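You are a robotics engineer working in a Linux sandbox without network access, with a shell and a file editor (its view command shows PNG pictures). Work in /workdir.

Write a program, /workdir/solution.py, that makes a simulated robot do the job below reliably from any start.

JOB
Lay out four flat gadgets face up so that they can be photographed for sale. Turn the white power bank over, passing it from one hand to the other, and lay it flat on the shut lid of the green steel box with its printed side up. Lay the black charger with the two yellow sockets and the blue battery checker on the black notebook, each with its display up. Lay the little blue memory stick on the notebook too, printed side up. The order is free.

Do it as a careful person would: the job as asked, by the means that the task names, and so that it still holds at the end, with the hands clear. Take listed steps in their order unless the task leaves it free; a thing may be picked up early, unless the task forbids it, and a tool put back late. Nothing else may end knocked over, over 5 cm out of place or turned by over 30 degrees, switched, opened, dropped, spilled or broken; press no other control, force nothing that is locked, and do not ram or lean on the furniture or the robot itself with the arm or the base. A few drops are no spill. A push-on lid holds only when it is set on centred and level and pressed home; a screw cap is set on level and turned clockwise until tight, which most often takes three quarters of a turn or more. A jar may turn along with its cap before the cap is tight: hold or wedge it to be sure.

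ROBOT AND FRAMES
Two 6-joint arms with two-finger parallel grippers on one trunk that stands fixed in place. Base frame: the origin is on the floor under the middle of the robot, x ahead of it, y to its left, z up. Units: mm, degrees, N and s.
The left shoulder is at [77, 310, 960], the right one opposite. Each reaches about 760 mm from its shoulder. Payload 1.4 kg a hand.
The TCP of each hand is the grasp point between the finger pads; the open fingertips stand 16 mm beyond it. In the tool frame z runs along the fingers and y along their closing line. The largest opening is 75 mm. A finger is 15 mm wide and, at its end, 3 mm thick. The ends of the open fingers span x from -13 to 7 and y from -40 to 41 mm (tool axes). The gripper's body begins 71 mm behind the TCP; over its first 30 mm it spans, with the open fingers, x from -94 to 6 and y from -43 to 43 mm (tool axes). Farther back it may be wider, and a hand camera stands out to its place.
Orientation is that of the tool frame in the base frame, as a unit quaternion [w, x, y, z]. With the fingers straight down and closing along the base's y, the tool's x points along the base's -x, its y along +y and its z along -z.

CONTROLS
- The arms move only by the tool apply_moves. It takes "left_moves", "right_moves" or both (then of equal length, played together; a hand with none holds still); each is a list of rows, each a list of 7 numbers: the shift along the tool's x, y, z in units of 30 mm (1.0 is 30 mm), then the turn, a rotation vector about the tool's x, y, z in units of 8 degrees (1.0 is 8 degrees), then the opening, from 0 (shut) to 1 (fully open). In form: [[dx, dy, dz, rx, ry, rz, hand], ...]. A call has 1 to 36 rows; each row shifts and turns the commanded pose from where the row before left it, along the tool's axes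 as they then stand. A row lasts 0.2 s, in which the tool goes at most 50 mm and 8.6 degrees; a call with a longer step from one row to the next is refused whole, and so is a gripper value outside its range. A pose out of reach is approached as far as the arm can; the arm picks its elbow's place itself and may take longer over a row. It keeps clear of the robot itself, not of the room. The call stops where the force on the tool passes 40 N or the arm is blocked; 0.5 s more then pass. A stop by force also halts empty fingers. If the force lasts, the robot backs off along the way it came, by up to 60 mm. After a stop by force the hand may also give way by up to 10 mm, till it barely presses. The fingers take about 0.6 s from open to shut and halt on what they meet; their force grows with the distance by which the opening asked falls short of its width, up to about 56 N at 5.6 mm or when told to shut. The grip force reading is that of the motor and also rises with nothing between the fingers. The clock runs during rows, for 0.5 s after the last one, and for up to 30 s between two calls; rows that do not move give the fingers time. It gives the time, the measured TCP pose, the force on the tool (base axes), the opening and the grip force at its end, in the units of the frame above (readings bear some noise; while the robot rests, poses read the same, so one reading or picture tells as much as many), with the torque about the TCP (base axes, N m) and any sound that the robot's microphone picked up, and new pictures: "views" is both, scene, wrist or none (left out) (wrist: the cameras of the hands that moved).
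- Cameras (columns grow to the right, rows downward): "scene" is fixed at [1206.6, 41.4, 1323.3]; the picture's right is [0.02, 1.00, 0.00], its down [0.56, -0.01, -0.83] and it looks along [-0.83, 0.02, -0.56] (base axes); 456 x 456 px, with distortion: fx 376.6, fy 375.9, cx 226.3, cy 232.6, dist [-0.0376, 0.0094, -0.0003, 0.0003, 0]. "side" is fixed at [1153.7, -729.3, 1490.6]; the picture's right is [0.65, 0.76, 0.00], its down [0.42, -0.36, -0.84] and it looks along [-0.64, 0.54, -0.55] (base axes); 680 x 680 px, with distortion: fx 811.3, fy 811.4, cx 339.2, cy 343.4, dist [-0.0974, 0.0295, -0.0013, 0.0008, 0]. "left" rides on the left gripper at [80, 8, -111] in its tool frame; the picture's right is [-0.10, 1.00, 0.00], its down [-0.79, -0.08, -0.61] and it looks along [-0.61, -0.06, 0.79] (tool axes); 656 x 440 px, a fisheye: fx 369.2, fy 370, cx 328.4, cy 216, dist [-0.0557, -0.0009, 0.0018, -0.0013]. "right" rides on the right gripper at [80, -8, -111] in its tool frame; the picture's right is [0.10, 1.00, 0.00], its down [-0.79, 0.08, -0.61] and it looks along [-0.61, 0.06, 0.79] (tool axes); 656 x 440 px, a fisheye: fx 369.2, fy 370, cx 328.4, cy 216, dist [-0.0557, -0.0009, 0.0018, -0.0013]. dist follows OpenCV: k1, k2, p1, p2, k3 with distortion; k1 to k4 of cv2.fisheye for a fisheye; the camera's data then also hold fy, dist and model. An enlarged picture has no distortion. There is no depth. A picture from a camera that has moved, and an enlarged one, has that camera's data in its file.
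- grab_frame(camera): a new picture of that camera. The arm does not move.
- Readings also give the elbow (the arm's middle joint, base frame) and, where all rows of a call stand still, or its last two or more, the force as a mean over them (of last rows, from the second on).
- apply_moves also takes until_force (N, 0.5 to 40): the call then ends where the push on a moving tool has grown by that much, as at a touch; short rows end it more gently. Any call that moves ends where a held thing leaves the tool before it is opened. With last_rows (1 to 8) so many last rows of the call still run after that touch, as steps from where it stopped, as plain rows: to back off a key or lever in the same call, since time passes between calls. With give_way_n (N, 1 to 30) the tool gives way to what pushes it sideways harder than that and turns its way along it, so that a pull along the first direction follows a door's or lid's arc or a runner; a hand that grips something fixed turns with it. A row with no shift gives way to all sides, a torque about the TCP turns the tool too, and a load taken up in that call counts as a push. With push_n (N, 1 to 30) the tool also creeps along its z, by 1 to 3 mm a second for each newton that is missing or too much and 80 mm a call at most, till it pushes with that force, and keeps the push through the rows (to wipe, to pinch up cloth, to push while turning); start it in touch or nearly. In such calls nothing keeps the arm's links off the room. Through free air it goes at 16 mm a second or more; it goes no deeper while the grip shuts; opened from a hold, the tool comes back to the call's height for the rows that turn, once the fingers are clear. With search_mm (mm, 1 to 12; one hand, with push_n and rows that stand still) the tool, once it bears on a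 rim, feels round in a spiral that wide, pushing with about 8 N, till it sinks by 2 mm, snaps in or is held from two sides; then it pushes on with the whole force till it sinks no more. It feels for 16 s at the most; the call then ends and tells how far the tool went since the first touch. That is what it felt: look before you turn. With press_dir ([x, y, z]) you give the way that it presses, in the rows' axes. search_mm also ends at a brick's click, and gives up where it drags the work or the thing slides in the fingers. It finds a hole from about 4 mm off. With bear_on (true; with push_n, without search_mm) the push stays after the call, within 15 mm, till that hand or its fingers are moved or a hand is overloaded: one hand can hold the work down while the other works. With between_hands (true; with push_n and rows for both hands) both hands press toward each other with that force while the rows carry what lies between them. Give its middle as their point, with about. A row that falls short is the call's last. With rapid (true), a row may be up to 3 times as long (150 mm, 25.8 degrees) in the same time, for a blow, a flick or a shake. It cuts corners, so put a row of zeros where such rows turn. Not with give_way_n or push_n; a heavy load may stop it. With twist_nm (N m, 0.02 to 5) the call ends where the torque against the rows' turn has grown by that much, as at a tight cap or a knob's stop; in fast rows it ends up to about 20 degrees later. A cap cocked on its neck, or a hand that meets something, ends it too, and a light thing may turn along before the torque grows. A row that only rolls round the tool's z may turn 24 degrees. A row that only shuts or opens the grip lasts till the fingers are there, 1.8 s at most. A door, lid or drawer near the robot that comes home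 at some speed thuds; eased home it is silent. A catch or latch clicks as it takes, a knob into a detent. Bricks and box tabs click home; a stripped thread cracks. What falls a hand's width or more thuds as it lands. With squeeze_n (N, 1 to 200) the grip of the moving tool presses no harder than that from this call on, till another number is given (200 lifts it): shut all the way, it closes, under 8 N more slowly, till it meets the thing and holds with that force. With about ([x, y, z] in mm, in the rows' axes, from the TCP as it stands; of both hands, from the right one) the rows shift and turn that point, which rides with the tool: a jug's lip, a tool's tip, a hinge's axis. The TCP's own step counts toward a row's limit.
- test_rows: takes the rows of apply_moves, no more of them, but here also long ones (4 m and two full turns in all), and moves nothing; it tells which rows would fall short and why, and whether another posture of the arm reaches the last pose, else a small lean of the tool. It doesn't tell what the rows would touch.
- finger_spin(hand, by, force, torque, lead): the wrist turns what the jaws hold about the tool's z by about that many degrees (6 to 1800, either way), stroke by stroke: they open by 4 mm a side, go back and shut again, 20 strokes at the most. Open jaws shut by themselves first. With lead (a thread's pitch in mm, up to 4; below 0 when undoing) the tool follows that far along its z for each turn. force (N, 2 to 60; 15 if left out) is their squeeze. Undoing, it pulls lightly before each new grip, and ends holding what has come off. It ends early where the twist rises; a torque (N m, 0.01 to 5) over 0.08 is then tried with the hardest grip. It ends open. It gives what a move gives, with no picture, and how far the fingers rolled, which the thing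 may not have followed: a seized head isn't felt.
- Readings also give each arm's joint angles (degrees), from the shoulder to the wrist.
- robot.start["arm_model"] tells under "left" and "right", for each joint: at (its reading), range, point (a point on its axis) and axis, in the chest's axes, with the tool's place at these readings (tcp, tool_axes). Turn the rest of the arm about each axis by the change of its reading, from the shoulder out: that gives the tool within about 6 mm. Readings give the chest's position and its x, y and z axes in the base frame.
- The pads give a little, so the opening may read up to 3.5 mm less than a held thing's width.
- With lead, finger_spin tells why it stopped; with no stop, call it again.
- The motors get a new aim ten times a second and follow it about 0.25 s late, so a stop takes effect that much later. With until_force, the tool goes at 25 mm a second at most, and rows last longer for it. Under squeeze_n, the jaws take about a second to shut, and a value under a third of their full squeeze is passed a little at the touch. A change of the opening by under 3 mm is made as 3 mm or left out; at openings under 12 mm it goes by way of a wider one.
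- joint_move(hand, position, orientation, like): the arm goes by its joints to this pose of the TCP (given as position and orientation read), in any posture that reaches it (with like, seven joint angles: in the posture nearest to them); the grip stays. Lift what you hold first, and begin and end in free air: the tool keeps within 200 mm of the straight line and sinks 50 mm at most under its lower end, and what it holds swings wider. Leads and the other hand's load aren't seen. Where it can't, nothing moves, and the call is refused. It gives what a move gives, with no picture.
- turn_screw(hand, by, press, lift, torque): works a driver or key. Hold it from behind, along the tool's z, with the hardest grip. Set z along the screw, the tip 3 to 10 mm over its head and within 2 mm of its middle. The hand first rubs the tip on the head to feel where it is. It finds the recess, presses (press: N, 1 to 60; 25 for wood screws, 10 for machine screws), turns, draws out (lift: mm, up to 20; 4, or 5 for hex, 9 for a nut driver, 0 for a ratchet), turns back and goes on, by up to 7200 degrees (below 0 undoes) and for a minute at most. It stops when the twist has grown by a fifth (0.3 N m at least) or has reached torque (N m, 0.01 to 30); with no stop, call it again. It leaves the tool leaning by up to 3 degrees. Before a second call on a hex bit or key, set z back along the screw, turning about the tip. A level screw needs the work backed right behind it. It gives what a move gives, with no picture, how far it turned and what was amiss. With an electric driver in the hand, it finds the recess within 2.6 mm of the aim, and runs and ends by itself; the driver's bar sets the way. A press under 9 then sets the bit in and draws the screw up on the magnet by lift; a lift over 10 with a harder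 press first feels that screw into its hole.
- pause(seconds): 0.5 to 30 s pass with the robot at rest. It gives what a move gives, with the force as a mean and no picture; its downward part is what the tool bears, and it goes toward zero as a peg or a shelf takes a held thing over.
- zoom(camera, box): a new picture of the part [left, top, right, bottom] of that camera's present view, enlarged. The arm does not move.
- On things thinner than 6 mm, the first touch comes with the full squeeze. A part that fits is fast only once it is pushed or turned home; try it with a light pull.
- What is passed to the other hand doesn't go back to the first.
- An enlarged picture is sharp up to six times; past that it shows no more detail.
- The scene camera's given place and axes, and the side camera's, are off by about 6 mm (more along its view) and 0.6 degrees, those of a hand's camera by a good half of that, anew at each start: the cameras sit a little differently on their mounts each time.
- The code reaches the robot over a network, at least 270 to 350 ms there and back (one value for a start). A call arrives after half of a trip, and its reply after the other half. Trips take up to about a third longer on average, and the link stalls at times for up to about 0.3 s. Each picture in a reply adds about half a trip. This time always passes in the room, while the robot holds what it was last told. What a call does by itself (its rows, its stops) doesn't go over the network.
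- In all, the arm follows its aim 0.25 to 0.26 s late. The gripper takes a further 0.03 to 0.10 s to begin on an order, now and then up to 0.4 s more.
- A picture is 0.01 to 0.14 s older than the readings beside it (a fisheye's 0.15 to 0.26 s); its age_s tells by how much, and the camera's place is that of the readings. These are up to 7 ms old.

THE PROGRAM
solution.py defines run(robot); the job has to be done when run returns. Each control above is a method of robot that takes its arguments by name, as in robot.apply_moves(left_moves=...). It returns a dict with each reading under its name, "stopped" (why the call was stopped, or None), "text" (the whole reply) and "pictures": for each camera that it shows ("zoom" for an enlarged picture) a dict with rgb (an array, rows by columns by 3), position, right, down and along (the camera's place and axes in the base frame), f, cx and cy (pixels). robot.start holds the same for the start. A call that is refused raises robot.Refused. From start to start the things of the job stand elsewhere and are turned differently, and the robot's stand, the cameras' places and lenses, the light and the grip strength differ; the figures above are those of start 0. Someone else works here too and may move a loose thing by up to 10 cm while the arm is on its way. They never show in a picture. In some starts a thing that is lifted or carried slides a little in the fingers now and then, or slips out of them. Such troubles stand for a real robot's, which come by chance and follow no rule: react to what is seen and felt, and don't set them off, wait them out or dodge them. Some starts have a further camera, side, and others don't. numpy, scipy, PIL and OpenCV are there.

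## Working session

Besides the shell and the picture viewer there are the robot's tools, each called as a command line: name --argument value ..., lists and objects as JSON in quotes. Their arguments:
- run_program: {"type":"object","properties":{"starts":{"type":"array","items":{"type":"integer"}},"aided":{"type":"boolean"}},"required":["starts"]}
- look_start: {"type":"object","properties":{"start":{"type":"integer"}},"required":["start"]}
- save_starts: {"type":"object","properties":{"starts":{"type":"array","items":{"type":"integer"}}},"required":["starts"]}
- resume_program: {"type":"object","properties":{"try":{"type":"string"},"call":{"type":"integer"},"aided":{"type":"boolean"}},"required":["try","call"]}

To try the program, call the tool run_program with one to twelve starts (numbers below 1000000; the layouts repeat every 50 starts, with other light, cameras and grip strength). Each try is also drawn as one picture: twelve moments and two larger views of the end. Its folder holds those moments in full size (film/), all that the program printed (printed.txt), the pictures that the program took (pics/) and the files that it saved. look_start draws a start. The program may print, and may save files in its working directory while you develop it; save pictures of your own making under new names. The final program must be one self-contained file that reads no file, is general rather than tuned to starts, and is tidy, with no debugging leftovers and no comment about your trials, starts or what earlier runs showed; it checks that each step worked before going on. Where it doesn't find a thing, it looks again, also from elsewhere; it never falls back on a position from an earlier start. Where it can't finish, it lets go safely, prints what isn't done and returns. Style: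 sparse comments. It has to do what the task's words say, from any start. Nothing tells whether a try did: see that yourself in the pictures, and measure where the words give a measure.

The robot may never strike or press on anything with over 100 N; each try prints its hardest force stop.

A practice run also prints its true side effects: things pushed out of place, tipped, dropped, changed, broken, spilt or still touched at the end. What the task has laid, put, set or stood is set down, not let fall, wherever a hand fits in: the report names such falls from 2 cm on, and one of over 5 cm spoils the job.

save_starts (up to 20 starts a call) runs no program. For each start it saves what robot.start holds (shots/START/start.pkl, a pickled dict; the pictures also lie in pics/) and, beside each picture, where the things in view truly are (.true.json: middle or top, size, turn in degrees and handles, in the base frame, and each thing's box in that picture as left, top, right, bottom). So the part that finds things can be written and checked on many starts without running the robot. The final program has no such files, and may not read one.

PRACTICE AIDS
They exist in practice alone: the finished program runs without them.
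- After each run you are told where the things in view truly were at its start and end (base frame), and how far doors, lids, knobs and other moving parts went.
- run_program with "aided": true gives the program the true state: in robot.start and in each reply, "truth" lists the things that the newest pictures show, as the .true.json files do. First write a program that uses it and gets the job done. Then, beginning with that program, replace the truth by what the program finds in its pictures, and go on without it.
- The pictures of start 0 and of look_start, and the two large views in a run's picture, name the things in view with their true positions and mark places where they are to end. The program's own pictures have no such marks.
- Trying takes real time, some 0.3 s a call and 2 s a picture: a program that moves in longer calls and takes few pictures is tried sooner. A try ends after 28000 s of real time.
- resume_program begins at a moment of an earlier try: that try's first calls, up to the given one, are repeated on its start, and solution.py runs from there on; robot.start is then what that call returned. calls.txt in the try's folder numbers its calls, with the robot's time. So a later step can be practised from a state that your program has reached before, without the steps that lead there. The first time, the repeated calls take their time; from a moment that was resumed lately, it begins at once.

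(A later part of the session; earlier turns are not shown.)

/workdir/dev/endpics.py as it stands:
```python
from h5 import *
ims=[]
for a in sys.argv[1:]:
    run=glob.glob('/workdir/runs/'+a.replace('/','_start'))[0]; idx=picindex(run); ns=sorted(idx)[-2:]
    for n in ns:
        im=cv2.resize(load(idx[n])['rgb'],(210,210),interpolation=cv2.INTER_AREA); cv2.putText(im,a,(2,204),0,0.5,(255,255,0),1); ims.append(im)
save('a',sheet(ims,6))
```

run_program --starts '[264,266,267,268,269,270,271,272,273,274]'

```text
start 264: the program ran to its end; ended at 242 s after 146 calls; force stops 0; side effects: none; picture: runs/038_start264/film.png
truly, at the start (base frame, mm): power bank middle [429.0, 92.0, 728.0], turned 87.0 degrees; battery box lid middle [419.0, 248.0, 792.0], turned to -0.0 degrees (shut 0.0, open 105.0); black dual charger middle [335.0, -170.0, 736.0], turned 141.0 degrees; notebook middle [540.0, -120.0, 726.0], turned -90.0 degrees; blue battery checker middle [341.0, 21.0, 729.0], turned -117.0 degrees; usb stick middle [373.0, -320.0, 724.0], turned -176.0 degrees; battery box catch middle [420.0, 167.0, 799.0], turned to 0.0 degrees (shut 0.0, open 90.0); dual charger store key middle [315.0, -135.0, 753.0], slid to -0.0 (shut 0.0, open 2.0); dual charger start key middle [309.0, -142.0, 753.0], slid to -0.0 (shut 0.0, open 2.0); dual charger left socket middle [365.0, -156.0, 734.0], slid to -0.0 (shut 0.0, open 0.0); dual charger current roller middle [297.0, -157.0, 751.0], turned to -0.0 degrees (shut 0.0, open 360.0); dual charger right socket middle [343.0, -139.0, 734.0], slid to -0.0 (shut 0.0, open 0.0); dual charger power inlet middle [301.0, -181.0, 734.0], slid to -0.0 (shut 0.0, open 0.0); green steel battery box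 middle [420.0, 244.0, 757.0], turned 0.0 degrees; battery checker socket middle [319.0, 32.0, 729.0], slid to -0.0 (shut 0.0, open 0.0); orange flight battery middle [601.0, 148.0, 733.0], turned 1.0 degrees
truly, at the end (base frame, mm): power bank middle [417.0, 254.0, 801.0], turned -89.0 degrees; battery box lid middle [419.0, 248.0, 792.0], turned to -0.0 degrees (shut 0.0, open 105.0); black dual charger middle [562.0, -118.0, 749.0], turned 90.0 degrees; notebook middle [540.0, -120.0, 726.0], turned -90.0 degrees; blue battery checker middle [474.0, -138.0, 742.0], turned 90.0 degrees; usb stick middle [480.0, -76.0, 737.0], turned 180.0 degrees; battery box catch middle [420.0, 167.0, 799.0], turned to 0.0 degrees (shut 0.0, open 90.0); green steel battery box middle [420.0, 244.0, 757.0], turned 0.0 degrees; kitchen scale middle [380.0, -550.0, 729.0], turned -90.0 degrees; kitchen scale tare button middle [294.0, -605.0, 739.0], slid to -0.0 (shut 0.0, open 2.0); battery checker socket middle [498.0, -138.0, 742.0], slid to -0.0 (shut 0.0, open 0.0); dual charger power inlet middle [533.0, -98.0, 747.0], slid to -0.0 (shut 0.0, open 0.0); blue flight battery middle [601.0, 278.0, 733.0], turned 3.0 degrees; dual charger current roller middle [548.0, -80.0, 764.0], turned to -0.0 degrees (shut 0.0, open 360.0)
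truly, parts that move: battery box lid turns from 0 (shut) to 105 (open) degrees: -0 at the start, -0 to -0 on the way, -0 at the end; battery box catch turns from 0 (shut) to 90 (open) degrees: 0 at the start, 0 to 0 on the way, 0 at the end; dual charger store key slides from 0 (shut) to 2 (open) mm: -0 at the start, -0 to -0 on the way, -0 at the end; dual charger start key slides from 0 (shut) to 2 (open) mm: -0 at the start, -0 to -0 on the way, -0 at the end; dual charger left socket slides from 0 (shut) to 0 (open) mm: -0 at the start, -0 to 0.3 on the way, -0 at the end; dual charger current roller turns from 0 (shut) to 360 (open) degrees: -0 at the start, -0 to -0 on the way, -0 at the end; dual charger right socket slides from 0 (shut) to 0 (open) mm: -0 at the start, -0 to 0.3 on the way, -0 at the end; dual charger power inlet slides from 0 (shut) to 0 (open) mm: -0 at the start, -0 to -0 on the way, -0 at the end
Done: all four things lie in their places.
calls 146 t 238

start 266: the program ran to its end; ended at 272 s after 165 calls; force stops 0; side effects: none; picture: runs/038_start266/film.png
truly, at the start (base frame, mm): power bank middle [379.0, 42.0, 728.0], turned 87.0 degrees; battery box lid middle [369.0, 198.0, 792.0], turned to -0.0 degrees (shut 0.0, open 105.0); black dual charger middle [299.0, -350.0, 736.0], turned 128.0 degrees; notebook middle [541.0, -97.0, 726.0], turned -79.0 degrees; blue battery checker middle [312.0, -95.0, 729.0], turned 172.0 degrees; usb stick middle [403.0, -430.0, 724.0], turned 95.0 degrees; dual charger store key middle [288.0, -311.0, 753.0], slid to -0.0 (shut 0.0, open 2.0); dual charger start key middle [280.0, -317.0, 753.0], slid to -0.0 (shut 0.0, open 2.0); dual charger current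 roller middle [265.0, -329.0, 751.0], turned to -0.0 degrees (shut 0.0, open 360.0); dual charger right socket middle [314.0, -321.0, 734.0], slid to -0.0 (shut 0.0, open 0.0); dual charger left socket middle [331.0, -343.0, 734.0], slid to -0.0 (shut 0.0, open 0.0); mug middle [535.0, 460.0, 767.0], turned 30.0 degrees; water bottle middle [535.0, 580.0, 826.0], turned -90.0 degrees; battery checker socket middle [316.0, -71.0, 729.0], slid to -0.0 (shut 0.0, open 0.0); sponge middle [535.0, 350.0, 736.0]; green steel battery box middle [370.0, 194.0, 757.0], turned 0.0 degrees
truly, at the end (base frame, mm): power bank middle [355.0, 204.0, 801.0], turned -90.0 degrees; battery box lid middle [369.0, 198.0, 792.0], turned to -0.0 degrees (shut 0.0, open 105.0); black dual charger middle [577.0, -125.0, 749.0], turned -169.0 degrees; notebook middle [541.0, -97.0, 726.0], turned -79.0 degrees; blue battery checker middle [481.0, -141.0, 742.0], turned 101.0 degrees; usb stick middle [485.0, -72.0, 737.0], turned -169.0 degrees; battery box catch middle [370.0, 117.0, 799.0], turned to 0.0 degrees (shut 0.0, open 90.0); green steel battery box middle [370.0, 194.0, 757.0], turned 0.0 degrees; sponge middle [535.0, 350.0, 736.0]; battery checker socket middle [505.0, -136.0, 742.0], slid to -0.0 (shut 0.0, open 0.0); mug middle [535.0, 460.0, 767.0], turned 30.0 degrees; kitchen scale middle [330.0, -600.0, 729.0], turned -90.0 degrees; blue flight battery middle [551.0, 228.0, 733.0], turned 3.0 degrees; dual charger current roller middle [542.0, -145.0, 764.0], turned to -0.0 degrees (shut 0.0, open 360.0); steel parts dish middle [555.0, -335.0, 741.0], turned -90.0 degrees; dual charger start key middle [539.0, -126.0, 766.0], slid to -0.0 (shut 0.0, open 2.0)
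truly, parts that move: battery box lid turns from 0 (shut) to 105 (open) degrees: -0 at the start, -0 to -0 on the way, -0 at the end; dual charger store key slides from 0 (shut) to 2 (open) mm: -0 at the start, -0 to -0 on the way, -0 at the end; dual charger start key slides from 0 (shut) to 2 (open) mm: -0 at the start, -0 to -0 on the way, -0 at the end; dual charger current roller turns from 0 (shut) to 360 (open) degrees: -0 at the start, -0 to -0 on the way, -0 at the end; dual charger right socket slides from 0 (shut) to 0 (open) mm: -0 at the start, -0 to -0 on the way, -0 at the end; dual charger left socket slides from 0 (shut) to 0 (open) mm: -0 at the start, -0 to 0.3 on the way, -0 at the end; battery checker socket slides from 0 (shut) to 0 (open) mm: -0 at the start, -0 to 0.3 on the way, -0 at the end; battery box catch turns from 0 (shut) to 90 (open) degrees: 0 at the start, 0 to 0 on the way, 0 at the end
Setback: the checker was moved
Done: all four things lie in their places.
calls 165 t 268

start 267: the program ran to its end; ended at 294 s after 168 calls; force stops 0; side effects: none; picture: runs/038_start267/film.png
truly, at the start (base frame, mm): power bank middle [475.0, 120.0, 728.0], turned 105.0 degrees; battery box lid middle [469.0, 248.0, 792.0], turned to -0.0 degrees (shut 0.0, open 105.0); black dual charger middle [342.0, -118.0, 736.0], turned 103.0 degrees; notebook middle [590.0, -120.0, 726.0], turned -90.0 degrees; blue battery checker middle [502.0, 39.0, 729.0], turned -46.0 degrees; usb stick middle [397.0, -320.0, 724.0], turned 5.0 degrees; dual charger left socket middle [374.0, -126.0, 734.0], slid to -0.0 (shut 0.0, open 0.0); dual charger store key middle [348.0, -78.0, 753.0], slid to -0.0 (shut 0.0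, open 2.0); dual charger start key middle [339.0, -80.0, 753.0], slid to -0.0 (shut 0.0, open 2.0); dual charger right socket middle [368.0, -98.0, 734.0], slid to -0.0 (shut 0.0, open 0.0); dual charger current roller middle [320.0, -84.0, 751.0], turned to -0.0 degrees (shut 0.0, open 360.0); dual charger power inlet middle [309.0, -105.0, 734.0], slid to -0.0 (shut 0.0, open 0.0); battery checker socket middle [484.0, 23.0, 729.0], slid to -0.0 (shut 0.0, open 0.0); steel parts dish middle [655.0, -285.0, 741.0], turned -90.0 degrees; green steel battery box middle [470.0, 244.0, 757.0], turned 0.0 degrees; kitchen scale middle [430.0, -550.0, 729.0], turned -90.0 degrees
truly, at the end (base frame, mm): power bank middle [465.0, 252.0, 801.0], turned -90.0 degrees; battery box lid middle [469.0, 248.0, 792.0], turned to -0.0 degrees (shut 0.0, open 105.0); black dual charger middle [616.0, -145.0, 749.0], turned 0.0 degrees; notebook middle [590.0, -120.0, 726.0], turned -90.0 degrees; blue battery checker middle [521.0, -141.0, 742.0], turned 90.0 degrees; usb stick middle [531.0, -78.0, 737.0], turned 0.0 degrees; battery box catch middle [470.0, 167.0, 799.0], turned to 0.0 degrees (shut 0.0, open 90.0); green steel battery box middle [470.0, 244.0, 757.0], turned 0.0 degrees; kitchen scale tare button middle [344.0, -605.0, 739.0], slid to -0.0 (shut 0.0, open 2.0); kitchen scale middle [430.0, -550.0, 729.0], turned -90.0 degrees; battery checker socket middle [545.0, -141.0, 742.0], slid to -0.0 (shut 0.0, open 0.0)
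truly, parts that move: battery box lid turns from 0 (shut) to 105 (open) degrees: -0 at the start, -0 to -0 on the way, -0 at the end; dual charger left socket slides from 0 (shut) to 0 (open) mm: -0 at the start, -0 to 0.3 on the way, -0 at the end; dual charger store key slides from 0 (shut) to 2 (open) mm: -0 at the start, -0 to -0 on the way, -0 at the end; dual charger start key slides from 0 (shut) to 2 (open) mm: -0 at the start, -0 to -0 on the way, -0 at the end; dual charger right socket slides from 0 (shut) to 0 (open) mm: -0 at the start, -0 to 0.3 on the way, -0 at the end; dual charger current roller turns from 0 (shut) to 360 (open) degrees: -0 at the start, -0 to -0 on the way, -0 at the end; dual charger power inlet slides from 0 (shut) to 0 (open) mm: -0 at the start, -0 to -0 on the way, -0 at the end; battery checker socket slides from 0 (shut) to 0 (open) mm: -0 at the start, -0 to 0.3 on the way, -0 at the end
Done: all four things lie in their places.
calls 168 t 290

start 268: the program ran to its end; ended at 257 s after 149 calls; force stops 0; side effects: none; picture: runs/038_start268/film.png
truly, at the start (base frame, mm): power bank middle [379.0, 92.0, 728.0], turned 87.0 degrees; battery box lid middle [369.0, 248.0, 792.0], turned to -0.0 degrees (shut 0.0, open 105.0); black dual charger middle [257.0, -249.0, 736.0], turned 29.0 degrees; notebook middle [510.0, -46.0, 726.0], turned 86.0 degrees; blue battery checker middle [281.0, 2.0, 729.0], turned -170.0 degrees; usb stick middle [343.0, -385.0, 724.0], turned 140.0 degrees; battery box catch middle [370.0, 167.0, 799.0], turned to 0.0 degrees (shut 0.0, open 90.0); battery checker socket middle [277.0, 26.0, 729.0], slid to -0.0 (shut 0.0, open 0.0); green steel battery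 box middle [370.0, 244.0, 757.0], turned 0.0 degrees; dual charger current roller middle [283.0, -218.0, 751.0], turned to -0.0 degrees (shut 0.0, open 360.0); dual charger start key middle [293.0, -235.0, 753.0], slid to -0.0 (shut 0.0, open 2.0); dual charger store key middle [297.0, -243.0, 753.0], slid to -0.0 (shut 0.0, open 2.0); dual charger power inlet middle [260.0, -214.0, 734.0], slid to -0.0 (shut 0.0, open 0.0); dual charger right socket middle [283.0, -268.0, 734.0], slid to -0.0 (shut 0.0, open 0.0); purple flight battery middle [551.0, 82.0, 733.0], turned -4.0 degrees; dual charger left socket middle [259.0, -282.0, 734.0], slid to -0.0 (shut 0.0, open 0.0)
truly, at the end (base frame, mm): power bank middle [371.0, 258.0, 801.0], turned -90.0 degrees; battery box lid middle [369.0, 248.0, 792.0], turned to -0.0 degrees (shut 0.0, open 105.0); black dual charger middle [570.0, -59.0, 749.0], turned -94.0 degrees; notebook middle [510.0, -46.0, 726.0], turned 86.0 degrees; blue battery checker middle [450.0, -55.0, 742.0], turned -94.0 degrees; usb stick middle [508.0, -59.0, 737.0], turned -94.0 degrees; battery box catch middle [370.0, 167.0, 799.0], turned to 0.0 degrees (shut 0.0, open 90.0); green steel battery box middle [370.0, 244.0, 757.0], turned 0.0 degrees; kitchen scale middle [330.0, -550.0, 729.0], turned -90.0 degrees; kitchen scale tare button middle [244.0, -605.0, 739.0], slid to -0.0 (shut 0.0, open 2.0); battery checker socket middle [426.0, -53.0, 742.0], slid to -0.0 (shut 0.0, open 0.0); blue flight battery middle [551.0, 278.0, 733.0], turned 3.0 degrees; sponge middle [535.0, 400.0, 736.0]; green flight battery middle [551.0, 212.0, 733.0], turned -2.0 degrees; steel parts dish middle [555.0, -285.0, 741.0], turned -90.0 degrees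; mug middle [535.0, 510.0, 767.0], turned 30.0 degrees
truly, parts that move: battery box lid turns from 0 (shut) to 105 (open) degrees: -0 at the start, -0 to -0 on the way, -0 at the end; battery box catch turns from 0 (shut) to 90 (open) degrees: 0 at the start, 0 to 0 on the way, 0 at the end; battery checker socket slides from 0 (shut) to 0 (open) mm: -0 at the start, -0 to 0.3 on the way, -0 at the end; dual charger current roller turns from 0 (shut) to 360 (open) degrees: -0 at the start, -0 to -0 on the way, -0 at the end; dual charger start key slides from 0 (shut) to 2 (open) mm: -0 at the start, -0 to -0 on the way, -0 at the end; dual charger store key slides from 0 (shut) to 2 (open) mm: -0 at the start, -0 to -0 on the way, -0 at the end; dual charger power inlet slides from 0 (shut) to 0 (open) mm: -0 at the start, -0 to 0.3 on the way, -0 at the end; dual charger right socket slides from 0 (shut) to 0 (open) mm: -0 at the start, -0 to 0.3 on the way, -0 at the end
Done: all four things lie in their places.
calls 149 t 252

start 269: the program ran to its end; ended at 250 s after 146 calls; force stops 0; side effects: none; picture: runs/038_start269/film.png
truly, at the start (base frame, mm): power bank middle [379.0, 42.0, 728.0], turned 87.0 degrees; battery box lid middle [369.0, 198.0, 792.0], turned to -0.0 degrees (shut 0.0, open 105.0); black dual charger middle [317.0, -238.0, 736.0], turned -77.0 degrees; notebook middle [479.0, -143.0, 726.0], turned 89.0 degrees; blue battery checker middle [308.0, -80.0, 729.0], turned -108.0 degrees; usb stick middle [356.0, -343.0, 724.0], turned -144.0 degrees; battery box catch middle [370.0, 117.0, 799.0], turned to 0.0 degrees (shut 0.0, open 90.0); battery checker socket middle [285.0, -72.0, 729.0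], slid to -0.0 (shut 0.0, open 0.0); dual charger current roller middle [339.0, -272.0, 751.0], turned to -0.0 degrees (shut 0.0, open 360.0); green steel battery box middle [370.0, 194.0, 757.0], turned 0.0 degrees; dual charger start key middle [320.0, -276.0, 753.0], slid to -0.0 (shut 0.0, open 2.0); dual charger store key middle [311.0, -278.0, 753.0], slid to -0.0 (shut 0.0, open 2.0); dual charger power inlet middle [350.0, -250.0, 734.0], slid to -0.0 (shut 0.0, open 0.0); purple flight battery middle [551.0, 32.0, 733.0], turned -4.0 degrees; orange flight battery middle [551.0, 98.0, 733.0], turned 1.0 degrees; green flight battery middle [551.0, 163.0, 733.0], turned -2.0 degrees
truly, at the end (base frame, mm): power bank middle [369.0, 207.0, 801.0], turned -90.0 degrees; battery box lid middle [369.0, 198.0, 792.0], turned to -0.0 degrees (shut 0.0, open 105.0); black dual charger middle [529.0, -137.0, 749.0], turned 90.0 degrees; notebook middle [479.0, -143.0, 726.0], turned 89.0 degrees; blue battery checker middle [436.0, -119.0, 742.0], turned 179.0 degrees; usb stick middle [421.0, -183.0, 737.0], turned 179.0 degrees; battery box catch middle [370.0, 117.0, 799.0], turned to 0.0 degrees (shut 0.0, open 90.0); green steel battery box middle [370.0, 194.0, 757.0], turned 0.0 degrees; battery checker socket middle [436.0, -94.0, 742.0], slid to -0.0 (shut 0.0, open 0.0); sponge middle [535.0, 350.0, 736.0]; dual charger power inlet middle [499.0, -117.0, 747.0], slid to -0.0 (shut 0.0, open 0.0); mug middle [535.0, 460.0, 767.0], turned 30.0 degrees; kitchen scale middle [330.0, -600.0, 729.0], turned -90.0 degrees; blue flight battery middle [551.0, 229.0, 733.0], turned 3.0 degrees; dual charger current roller middle [515.0, -99.0, 764.0], turned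 to -0.0 degrees (shut 0.0, open 360.0); steel parts dish middle [555.0, -335.0, 741.0], turned -90.0 degrees
truly, parts that move: battery box lid turns from 0 (shut) to 105 (open) degrees: -0 at the start, -0 to -0 on the way, -0 at the end; battery box catch turns from 0 (shut) to 90 (open) degrees: 0 at the start, 0 to 0 on the way, 0 at the end; battery checker socket slides from 0 (shut) to 0 (open) mm: -0 at the start, -0 to 0.3 on the way, -0 at the end; dual charger current roller turns from 0 (shut) to 360 (open) degrees: -0 at the start, -0 to -0 on the way, -0 at the end; dual charger start key slides from 0 (shut) to 2 (open) mm: -0 at the start, -0 to -0 on the way, -0 at the end; dual charger store key slides from 0 (shut) to 2 (open) mm: -0 at the start, -0 to -0 on the way, -0 at the end; dual charger power inlet slides from 0 (shut) to 0 (open) mm: -0 at the start, -0 to -0 on the way, -0 at the end; dual charger right socket slides from 0 (shut) to 0 (open) mm: -0 at the start, -0 to 0.3 on the way, -0 at the end
Done: all four things lie in their places.
calls 146 t 246

start 270: the program ran to its end; ended at 254 s after 147 calls; force stops 0; side effects: none; picture: runs/038_start270/film.png
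truly, at the start (base frame, mm): power bank middle [431.0, 54.0, 728.0], turned 107.0 degrees; battery box lid middle [419.0, 198.0, 792.0], turned to -0.0 degrees (shut 0.0, open 105.0); black dual charger middle [307.0, -284.0, 736.0], turned 158.0 degrees; notebook middle [540.0, -170.0, 726.0], turned -90.0 degrees; blue battery checker middle [472.0, -23.0, 729.0], turned -42.0 degrees; usb stick middle [397.0, -401.0, 724.0], turned -116.0 degrees; dual charger left socket middle [331.0, -262.0, 734.0], slid to -0.0 (shut 0.0, open 0.0); dual charger start key middle [274.0, -265.0, 753.0], slid to -0.0 (shut 0.0, open 2.0); dual charger store key middle [277.0, -256.0, 753.0], slid to -0.0 (shut 0.0, open 2.0); dual charger current roller middle [266.0, -283.0, 751.0], turned to -0.0 degrees (shut 0.0, open 360.0); dual charger right socket middle [305.0, -252.0, 734.0], slid to -0.0 (shut 0.0, open 0.0); dual charger power inlet middle [278.0, -304.0, 734.0], slid to -0.0 (shut 0.0, open 0.0); steel parts dish middle [605.0, -335.0, 741.0], turned -90.0 degrees; green steel battery box middle [420.0, 194.0, 757.0], turned 0.0 degrees; hex key middle [600.0, -480.0, 722.0], turned 0.0 degrees; lid middle [585.0, 580.0, 930.0], turned -90.0 degrees
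truly, at the end (base frame, mm): power bank middle [418.0, 204.0, 801.0], turned -89.0 degrees; battery box lid middle [419.0, 198.0, 792.0], turned to -0.0 degrees (shut 0.0, open 105.0); black dual charger middle [563.0, -173.0, 749.0], turned 90.0 degrees; notebook middle [540.0, -170.0, 726.0], turned -90.0 degrees; blue battery checker middle [471.0, -157.0, 742.0], turned 90.0 degrees; usb stick middle [485.0, -226.0, 737.0], turned 1.0 degrees; green steel battery box middle [420.0, 194.0, 757.0], turned 0.0 degrees; battery box catch middle [420.0, 117.0, 799.0], turned to 0.0 degrees (shut 0.0, open 90.0); battery checker socket middle [495.0, -157.0, 742.0], slid to -0.0 (shut 0.0, open 0.0); dual charger power inlet middle [534.0, -154.0, 747.0], slid to -0.0 (shut 0.0, open 0.0); dual charger current roller middle [549.0, -135.0, 764.0], turned to -0.0 degrees (shut 0.0, open 360.0); kitchen scale middle [380.0, -600.0, 729.0], turned -90.0 degrees; sponge middle [585.0, 350.0, 736.0]; kitchen scale tare button middle [294.0, -655.0, 739.0], slid to -0.0 (shut 0.0, open 2.0); mug middle [585.0, 460.0, 767.0], turned 30.0 degrees; blue flight battery middle [601.0, 228.0, 733.0], turned 3.0 degrees
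truly, parts that move: battery box lid turns from 0 (shut) to 105 (open) degrees: -0 at the start, -0 to -0 on the way, -0 at the end; dual charger left socket slides from 0 (shut) to 0 (open) mm: -0 at the start, -0 to 0.3 on the way, -0 at the end; dual charger start key slides from 0 (shut) to 2 (open) mm: -0 at the start, -0 to -0 on the way, -0 at the end; dual charger store key slides from 0 (shut) to 2 (open) mm: -0 at the start, -0 to -0 on the way, -0 at the end; dual charger current roller turns from 0 (shut) to 360 (open) degrees: -0 at the start, -0 to -0 on the way, -0 at the end; dual charger right socket slides from 0 (shut) to 0 (open) mm: -0 at the start, -0 to 0.3 on the way, -0 at the end; dual charger power inlet slides from 0 (shut) to 0 (open) mm: -0 at the start, -0 to -0 on the way, -0 at the end; battery box catch turns from 0 (shut) to 90 (open) degrees: 0 at the start, 0 to 0 on the way, 0 at the end
Done: all four things lie in their places.
calls 147 t 250

start 271: the program ran to its end; ended at 242 s after 144 calls; force stops 0; side effects: none; picture: runs/038_start271/film.png
truly, at the start (base frame, mm): power bank middle [430.0, 99.0, 728.0], turned 81.0 degrees; battery box lid middle [419.0, 248.0, 792.0], turned to -0.0 degrees (shut 0.0, open 105.0); black dual charger middle [346.0, -120.0, 736.0], turned -11.0 degrees; notebook middle [575.0, -72.0, 726.0], turned -61.0 degrees; blue battery checker middle [345.0, 36.0, 729.0], turned -167.0 degrees; usb stick middle [411.0, -346.0, 724.0], turned -179.0 degrees; battery box catch middle [420.0, 167.0, 799.0], turned to 0.0 degrees (shut 0.0, open 90.0); battery checker socket middle [340.0, 60.0, 729.0], slid to -0.0 (shut 0.0, open 0.0); dual charger current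 roller middle [386.0, -114.0, 751.0], turned to -0.0 degrees (shut 0.0, open 360.0); dual charger power inlet middle [371.0, -95.0, 734.0], slid to -0.0 (shut 0.0, open 0.0); green steel battery box middle [420.0, 244.0, 757.0], turned 0.0 degrees; orange flight battery middle [601.0, 148.0, 733.0], turned 1.0 degrees; purple flight battery middle [601.0, 82.0, 733.0], turned -4.0 degrees; green flight battery middle [601.0, 212.0, 733.0], turned -2.0 degrees; blue flight battery middle [601.0, 278.0, 733.0], turned 3.0 degrees
truly, at the end (base frame, mm): power bank middle [417.0, 255.0, 801.0], turned -89.0 degrees; battery box lid middle [419.0, 248.0, 792.0], turned to -0.0 degrees (shut 0.0, open 105.0); black dual charger middle [593.0, -44.0, 749.0], turned 28.0 degrees; notebook middle [575.0, -72.0, 726.0], turned -61.0 degrees; blue battery checker middle [509.0, -91.0, 742.0], turned 118.0 degrees; usb stick middle [547.0, -150.0, 737.0], turned -151.0 degrees; battery box catch middle [420.0, 167.0, 799.0], turned to 0.0 degrees (shut 0.0, open 90.0); green steel battery box middle [420.0, 244.0, 757.0], turned 0.0 degrees; kitchen scale middle [380.0, -550.0, 729.0], turned -90.0 degrees; kitchen scale tare button middle [294.0, -605.0, 739.0], slid to -0.0 (shut 0.0, open 2.0); blue flight battery middle [601.0, 278.0, 733.0], turned 3.0 degrees; battery checker socket middle [531.0, -80.0, 742.0], slid to -0.0 (shut 0.0, open 0.0); sponge middle [585.0, 400.0, 736.0]; green flight battery middle [601.0, 212.0, 733.0], turned -2.0 degrees
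truly, parts that move: battery box lid turns from 0 (shut) to 105 (open) degrees: -0 at the start, -0 to -0 on the way, -0 at the end; battery box catch turns from 0 (shut) to 90 (open) degrees: 0 at the start, 0 to 0 on the way, 0 at the end; battery checker socket slides from 0 (shut) to 0 (open) mm: -0 at the start, -0 to 0.3 on the way, -0 at the end; dual charger current roller turns from 0 (shut) to 360 (open) degrees: -0 at the start, -0 to -0 on the way, -0 at the end; dual charger power inlet slides from 0 (shut) to 0 (open) mm: -0 at the start, -0 to -0 on the way, -0 at the end; kitchen scale tare button slides from 0 (shut) to 2 (open) mm: -0 at the start, -0 to -0 on the way, -0 at the end; dual charger left socket slides from 0 (shut) to 0 (open) mm: -0 at the start, -0 to 0.3 on the way, -0 at the end; dual charger right socket slides from 0 (shut) to 0 (open) mm: -0 at the start, -0 to 0.3 on the way, -0 at the end
Done: all four things lie in their places.
calls 144 t 237

start 272: the program ran to its end; ended at 248 s after 147 calls; force stops 0; side effects: none; picture: runs/038_start272/film.png
truly, at the start (base frame, mm): power bank middle [429.0, 92.0, 728.0], turned 87.0 degrees; battery box lid middle [419.0, 248.0, 792.0], turned to -0.0 degrees (shut 0.0, open 105.0); black dual charger middle [320.0, -337.0, 736.0], turned -15.0 degrees; notebook middle [575.0, -77.0, 726.0], turned -86.0 degrees; blue battery checker middle [363.0, -75.0, 729.0], turned 37.0 degrees; usb stick middle [469.0, -326.0, 724.0], turned 21.0 degrees; lid middle [585.0, 630.0, 930.0], turned -90.0 degrees; mug middle [585.0, 510.0, 767.0], turned 30.0 degrees; battery checker socket middle [377.0, -95.0, 729.0], slid to -0.0 (shut 0.0, open 0.0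); water bottle middle [585.0, 630.0, 826.0], turned -90.0 degrees; dual charger current roller middle [360.0, -333.0, 751.0], turned to -0.0 degrees (shut 0.0, open 360.0); dual charger power inlet middle [347.0, -313.0, 734.0], slid to -0.0 (shut 0.0, open 0.0); green steel battery box middle [420.0, 244.0, 757.0], turned 0.0 degrees; sponge middle [585.0, 400.0, 736.0]; dual charger start key middle [355.0, -352.0, 753.0], slid to -0.0 (shut 0.0, open 2.0); dual charger store key middle [353.0, -361.0, 753.0], slid to -0.0 (shut 0.0, open 2.0)
truly, at the end (base frame, mm): power bank middle [414.0, 253.0, 801.0], turned -88.0 degrees; battery box lid middle [419.0, 248.0, 792.0], turned to -0.0 degrees (shut 0.0, open 105.0); black dual charger middle [516.0, -92.0, 749.0], turned -87.0 degrees; notebook middle [575.0, -77.0, 726.0], turned -86.0 degrees; blue battery checker middle [607.0, -103.0, 742.0], turned 4.0 degrees; usb stick middle [593.0, -54.0, 737.0], turned 4.0 degrees; battery box catch middle [420.0, 167.0, 799.0], turned to 0.0 degrees (shut 0.0, open 90.0); green steel battery box middle [420.0, 244.0, 757.0], turned 0.0 degrees; kitchen scale middle [380.0, -550.0, 729.0], turned -90.0 degrees; dual charger store key middle [503.0, -130.0, 766.0], slid to -0.0 (shut 0.0, open 2.0); kitchen scale tare button middle [294.0, -605.0, 739.0], slid to -0.0 (shut 0.0, open 2.0); dual charger start key middle [513.0, -130.0, 766.0], slid to -0.0 (shut 0.0, open 2.0); dual charger right socket middle [487.0, -107.0, 747.0], slid to -0.0 (shut 0.0, open 0.0); dual charger current roller middle [532.0, -129.0, 764.0], turned to -0.0 degrees (shut 0.0, open 360.0); dual charger left socket middle [486.0, -79.0, 747.0], slid to -0.0 (shut 0.0, open 0.0);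 blue flight battery middle [601.0, 279.0, 733.0], turned 3.0 degrees
truly, parts that move: battery box lid turns from 0 (shut) to 105 (open) degrees: -0 at the start, -0 to -0 on the way, -0 at the end; battery checker socket slides from 0 (shut) to 0 (open) mm: -0 at the start, -0 to 0.3 on the way, -0 at the end; dual charger current roller turns from 0 (shut) to 360 (open) degrees: -0 at the start, -0 to -0 on the way, -0 at the end; dual charger power inlet slides from 0 (shut) to 0 (open) mm: -0 at the start, -0 to -0 on the way, -0 at the end; dual charger start key slides from 0 (shut) to 2 (open) mm: -0 at the start, -0 to -0 on the way, -0 at the end; dual charger store key slides from 0 (shut) to 2 (open) mm: -0 at the start, -0 to -0 on the way, -0 at the end; battery box catch turns from 0 (shut) to 90 (open) degrees: 0 at the start, 0 to 0 on the way, 0 at the end; dual charger left socket slides from 0 (shut) to 0 (open) mm: -0 at the start, -0 to 0.3 on the way, -0 at the end
Done: all four things lie in their places.
calls 147 t 244

start 273: the program ran to its end; ended at 274 s after 151 calls; force stops 0; side effects: none; picture: runs/038_start273/film.png
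truly, at the start (base frame, mm): power bank middle [479.0, 142.0, 728.0], turned 87.0 degrees; battery box lid middle [469.0, 298.0, 792.0], turned to -0.0 degrees (shut 0.0, open 105.0); black dual charger middle [412.0, -117.0, 736.0], turned 116.0 degrees; notebook middle [668.0, -68.0, 726.0], turned -90.0 degrees; blue battery checker middle [377.0, 74.0, 729.0], turned 46.0 degrees; usb stick middle [450.0, -287.0, 724.0], turned -105.0 degrees; battery box catch middle [470.0, 217.0, 799.0], turned to 0.0 degrees (shut 0.0, open 90.0); battery checker socket middle [394.0, 57.0, 729.0], slid to -0.0 (shut 0.0, open 0.0); green steel battery box middle [470.0, 294.0, 757.0], turned 0.0 degrees; dual charger current roller middle [383.0, -89.0, 751.0], turned to -0.0 degrees (shut 0.0, open 360.0); dual charger start key middle [400.0, -81.0, 753.0], slid to -0.0 (shut 0.0, open 2.0); dual charger right socket middle [433.0, -92.0, 734.0], slid to -0.0 (shut 0.0, open 0.0); dual charger left socket middle [445.0, -117.0, 734.0], slid to -0.0 (shut 0.0, open 0.0); orange flight battery middle [651.0, 198.0, 733.0], turned 1.0 degrees; purple flight battery middle [651.0, 132.0, 733.0], turned -4.0 degrees; green flight battery middle [651.0, 262.0, 733.0], turned -2.0 degrees
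truly, at the end (base frame, mm): power bank middle [467.0, 303.0, 801.0], turned -89.0 degrees; battery box lid middle [469.0, 298.0, 792.0], turned to -0.0 degrees (shut 0.0, open 105.0); black dual charger middle [673.0, -97.0, 749.0], turned 1.0 degrees; notebook middle [668.0, -68.0, 726.0], turned -90.0 degrees; blue battery checker middle [613.0, -24.0, 742.0], turned 0.0 degrees; usb stick middle [585.0, -97.0, 737.0], turned 91.0 degrees; battery box catch middle [470.0, 217.0, 799.0], turned to 0.0 degrees (shut 0.0, open 90.0); green steel battery box middle [470.0, 294.0, 757.0], turned 0.0 degrees; kitchen scale tare button middle [344.0, -555.0, 739.0], slid to -0.0 (shut 0.0, open 2.0); kitchen scale middle [430.0, -500.0, 729.0], turned -90.0 degrees
truly, parts that move: battery box lid turns from 0 (shut) to 105 (open) degrees: -0 at the start, -0 to -0 on the way, -0 at the end; battery box catch turns from 0 (shut) to 90 (open) degrees: 0 at the start, 0 to 0 on the way, 0 at the end; battery checker socket slides from 0 (shut) to 0 (open) mm: -0 at the start, -0 to 0.3 on the way, -0 at the end; dual charger current roller turns from 0 (shut) to 360 (open) degrees: -0 at the start, -0 to -0 on the way, -0 at the end; dual charger start key slides from 0 (shut) to 2 (open) mm: -0 at the start, -0 to -0 on the way, -0 at the end; dual charger right socket slides from 0 (shut) to 0 (open) mm: -0 at the start, -0 to 0.3 on the way, -0 at the end; dual charger left socket slides from 0 (shut) to 0 (open) mm: -0 at the start, -0 to 0.3 on the way, -0 at the end; kitchen scale tare button slides from 0 (shut) to 2 (open) mm: -0 at the start, -0 to -0 on the way, -0 at the end
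Done: all four things lie in their places.
calls 151 t 269

start 274: the program ran to its end; ended at 259 s after 149 calls; force stops 0; side effects: none; picture: runs/038_start274/film.png
truly, at the start (base frame, mm): power bank middle [429.0, 142.0, 728.0], turned 87.0 degrees; battery box lid middle [419.0, 298.0, 792.0], turned to -0.0 degrees (shut 0.0, open 105.0); black dual charger middle [355.0, -156.0, 736.0], turned -36.0 degrees; notebook middle [524.0, 0.0, 726.0], turned -92.0 degrees; blue battery checker middle [354.0, 71.0, 729.0], turned 172.0 degrees; usb stick middle [444.0, -349.0, 724.0], turned -76.0 degrees; dual charger start key middle [382.0, -183.0, 753.0], slid to -0.0 (shut 0.0, open 2.0); dual charger store key middle [377.0, -191.0, 753.0], slid to -0.0 (shut 0.0, open 2.0); dual charger current roller middle [394.0, -167.0, 751.0], turned to -0.0 degrees (shut 0.0, open 360.0); dual charger power inlet middle [388.0, -144.0, 734.0], slid to -0.0 (shut 0.0, open 0.0); lid middle [585.0, 680.0, 930.0], turned -90.0 degrees; mug middle [585.0, 560.0, 767.0], turned 30.0 degrees; green steel battery box middle [420.0, 294.0, 757.0], turned 0.0 degrees; water bottle middle [585.0, 680.0, 826.0], turned -90.0 degrees; battery checker socket middle [358.0, 95.0, 729.0], slid to -0.0 (shut 0.0, open 0.0); sponge middle [585.0, 450.0, 736.0]
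truly, at the end (base frame, mm): power bank middle [415.0, 301.0, 801.0], turned -90.0 degrees; battery box lid middle [419.0, 298.0, 792.0], turned to -0.0 degrees (shut 0.0, open 105.0); black dual charger middle [554.0, 20.0, 749.0], turned -3.0 degrees; notebook middle [524.0, 1.0, 726.0], turned -93.0 degrees; blue battery checker middle [457.0, 18.0, 742.0], turned 87.0 degrees; usb stick middle [466.0, -51.0, 737.0], turned -2.0 degrees; battery box catch middle [420.0, 217.0, 799.0], turned to 0.0 degrees (shut 0.0, open 90.0); green steel battery box middle [420.0, 294.0, 757.0], turned 0.0 degrees; kitchen scale middle [380.0, -500.0, 729.0], turned -90.0 degrees; kitchen scale tare button middle [294.0, -555.0, 739.0], slid to -0.0 (shut 0.0, open 2.0); green flight battery middle [601.0, 262.0, 733.0], turned -2.0 degrees; blue flight battery middle [601.0, 328.0, 733.0], turned 3.0 degrees; battery checker socket middle [481.0, 16.0, 742.0], slid to -0.0 (shut 0.0, open 0.0); orange flight battery middle [601.0, 198.0, 733.0], turned 1.0 degrees
truly, parts that move: battery box lid turns from 0 (shut) to 105 (open) degrees: -0 at the start, -0 to -0 on the way, -0 at the end; dual charger start key slides from 0 (shut) to 2 (open) mm: -0 at the start, -0 to -0 on the way, -0 at the end; dual charger store key slides from 0 (shut) to 2 (open) mm: -0 at the start, -0 to -0 on the way, -0 at the end; dual charger current roller turns from 0 (shut) to 360 (open) degrees: -0 at the start, -0 to -0 on the way, -0 at the end; dual charger power inlet slides from 0 (shut) to 0 (open) mm: -0 at the start, -0 to -0 on the way, -0 at the end; battery checker socket slides from 0 (shut) to 0 (open) mm: -0 at the start, -0 to -0 on the way, -0 at the end; battery box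 catch turns from 0 (shut) to 90 (open) degrees: 0 at the start, 0 to 0 on the way, 0 at the end; kitchen scale tare button slides from 0 (shut) to 2 (open) mm: -0 at the start, -0 to -0 on the way, -0 at the end
Done: all four things lie in their places.
calls 149 t 254
```

```bash
cd /workdir && python3 dev/endpics.py 038/264 038/266 038/267 038/268 038/269 038/270 038/271 038/272 038/273 038/274 && cp -r src src_bak_038
```

```text
(no output)
```

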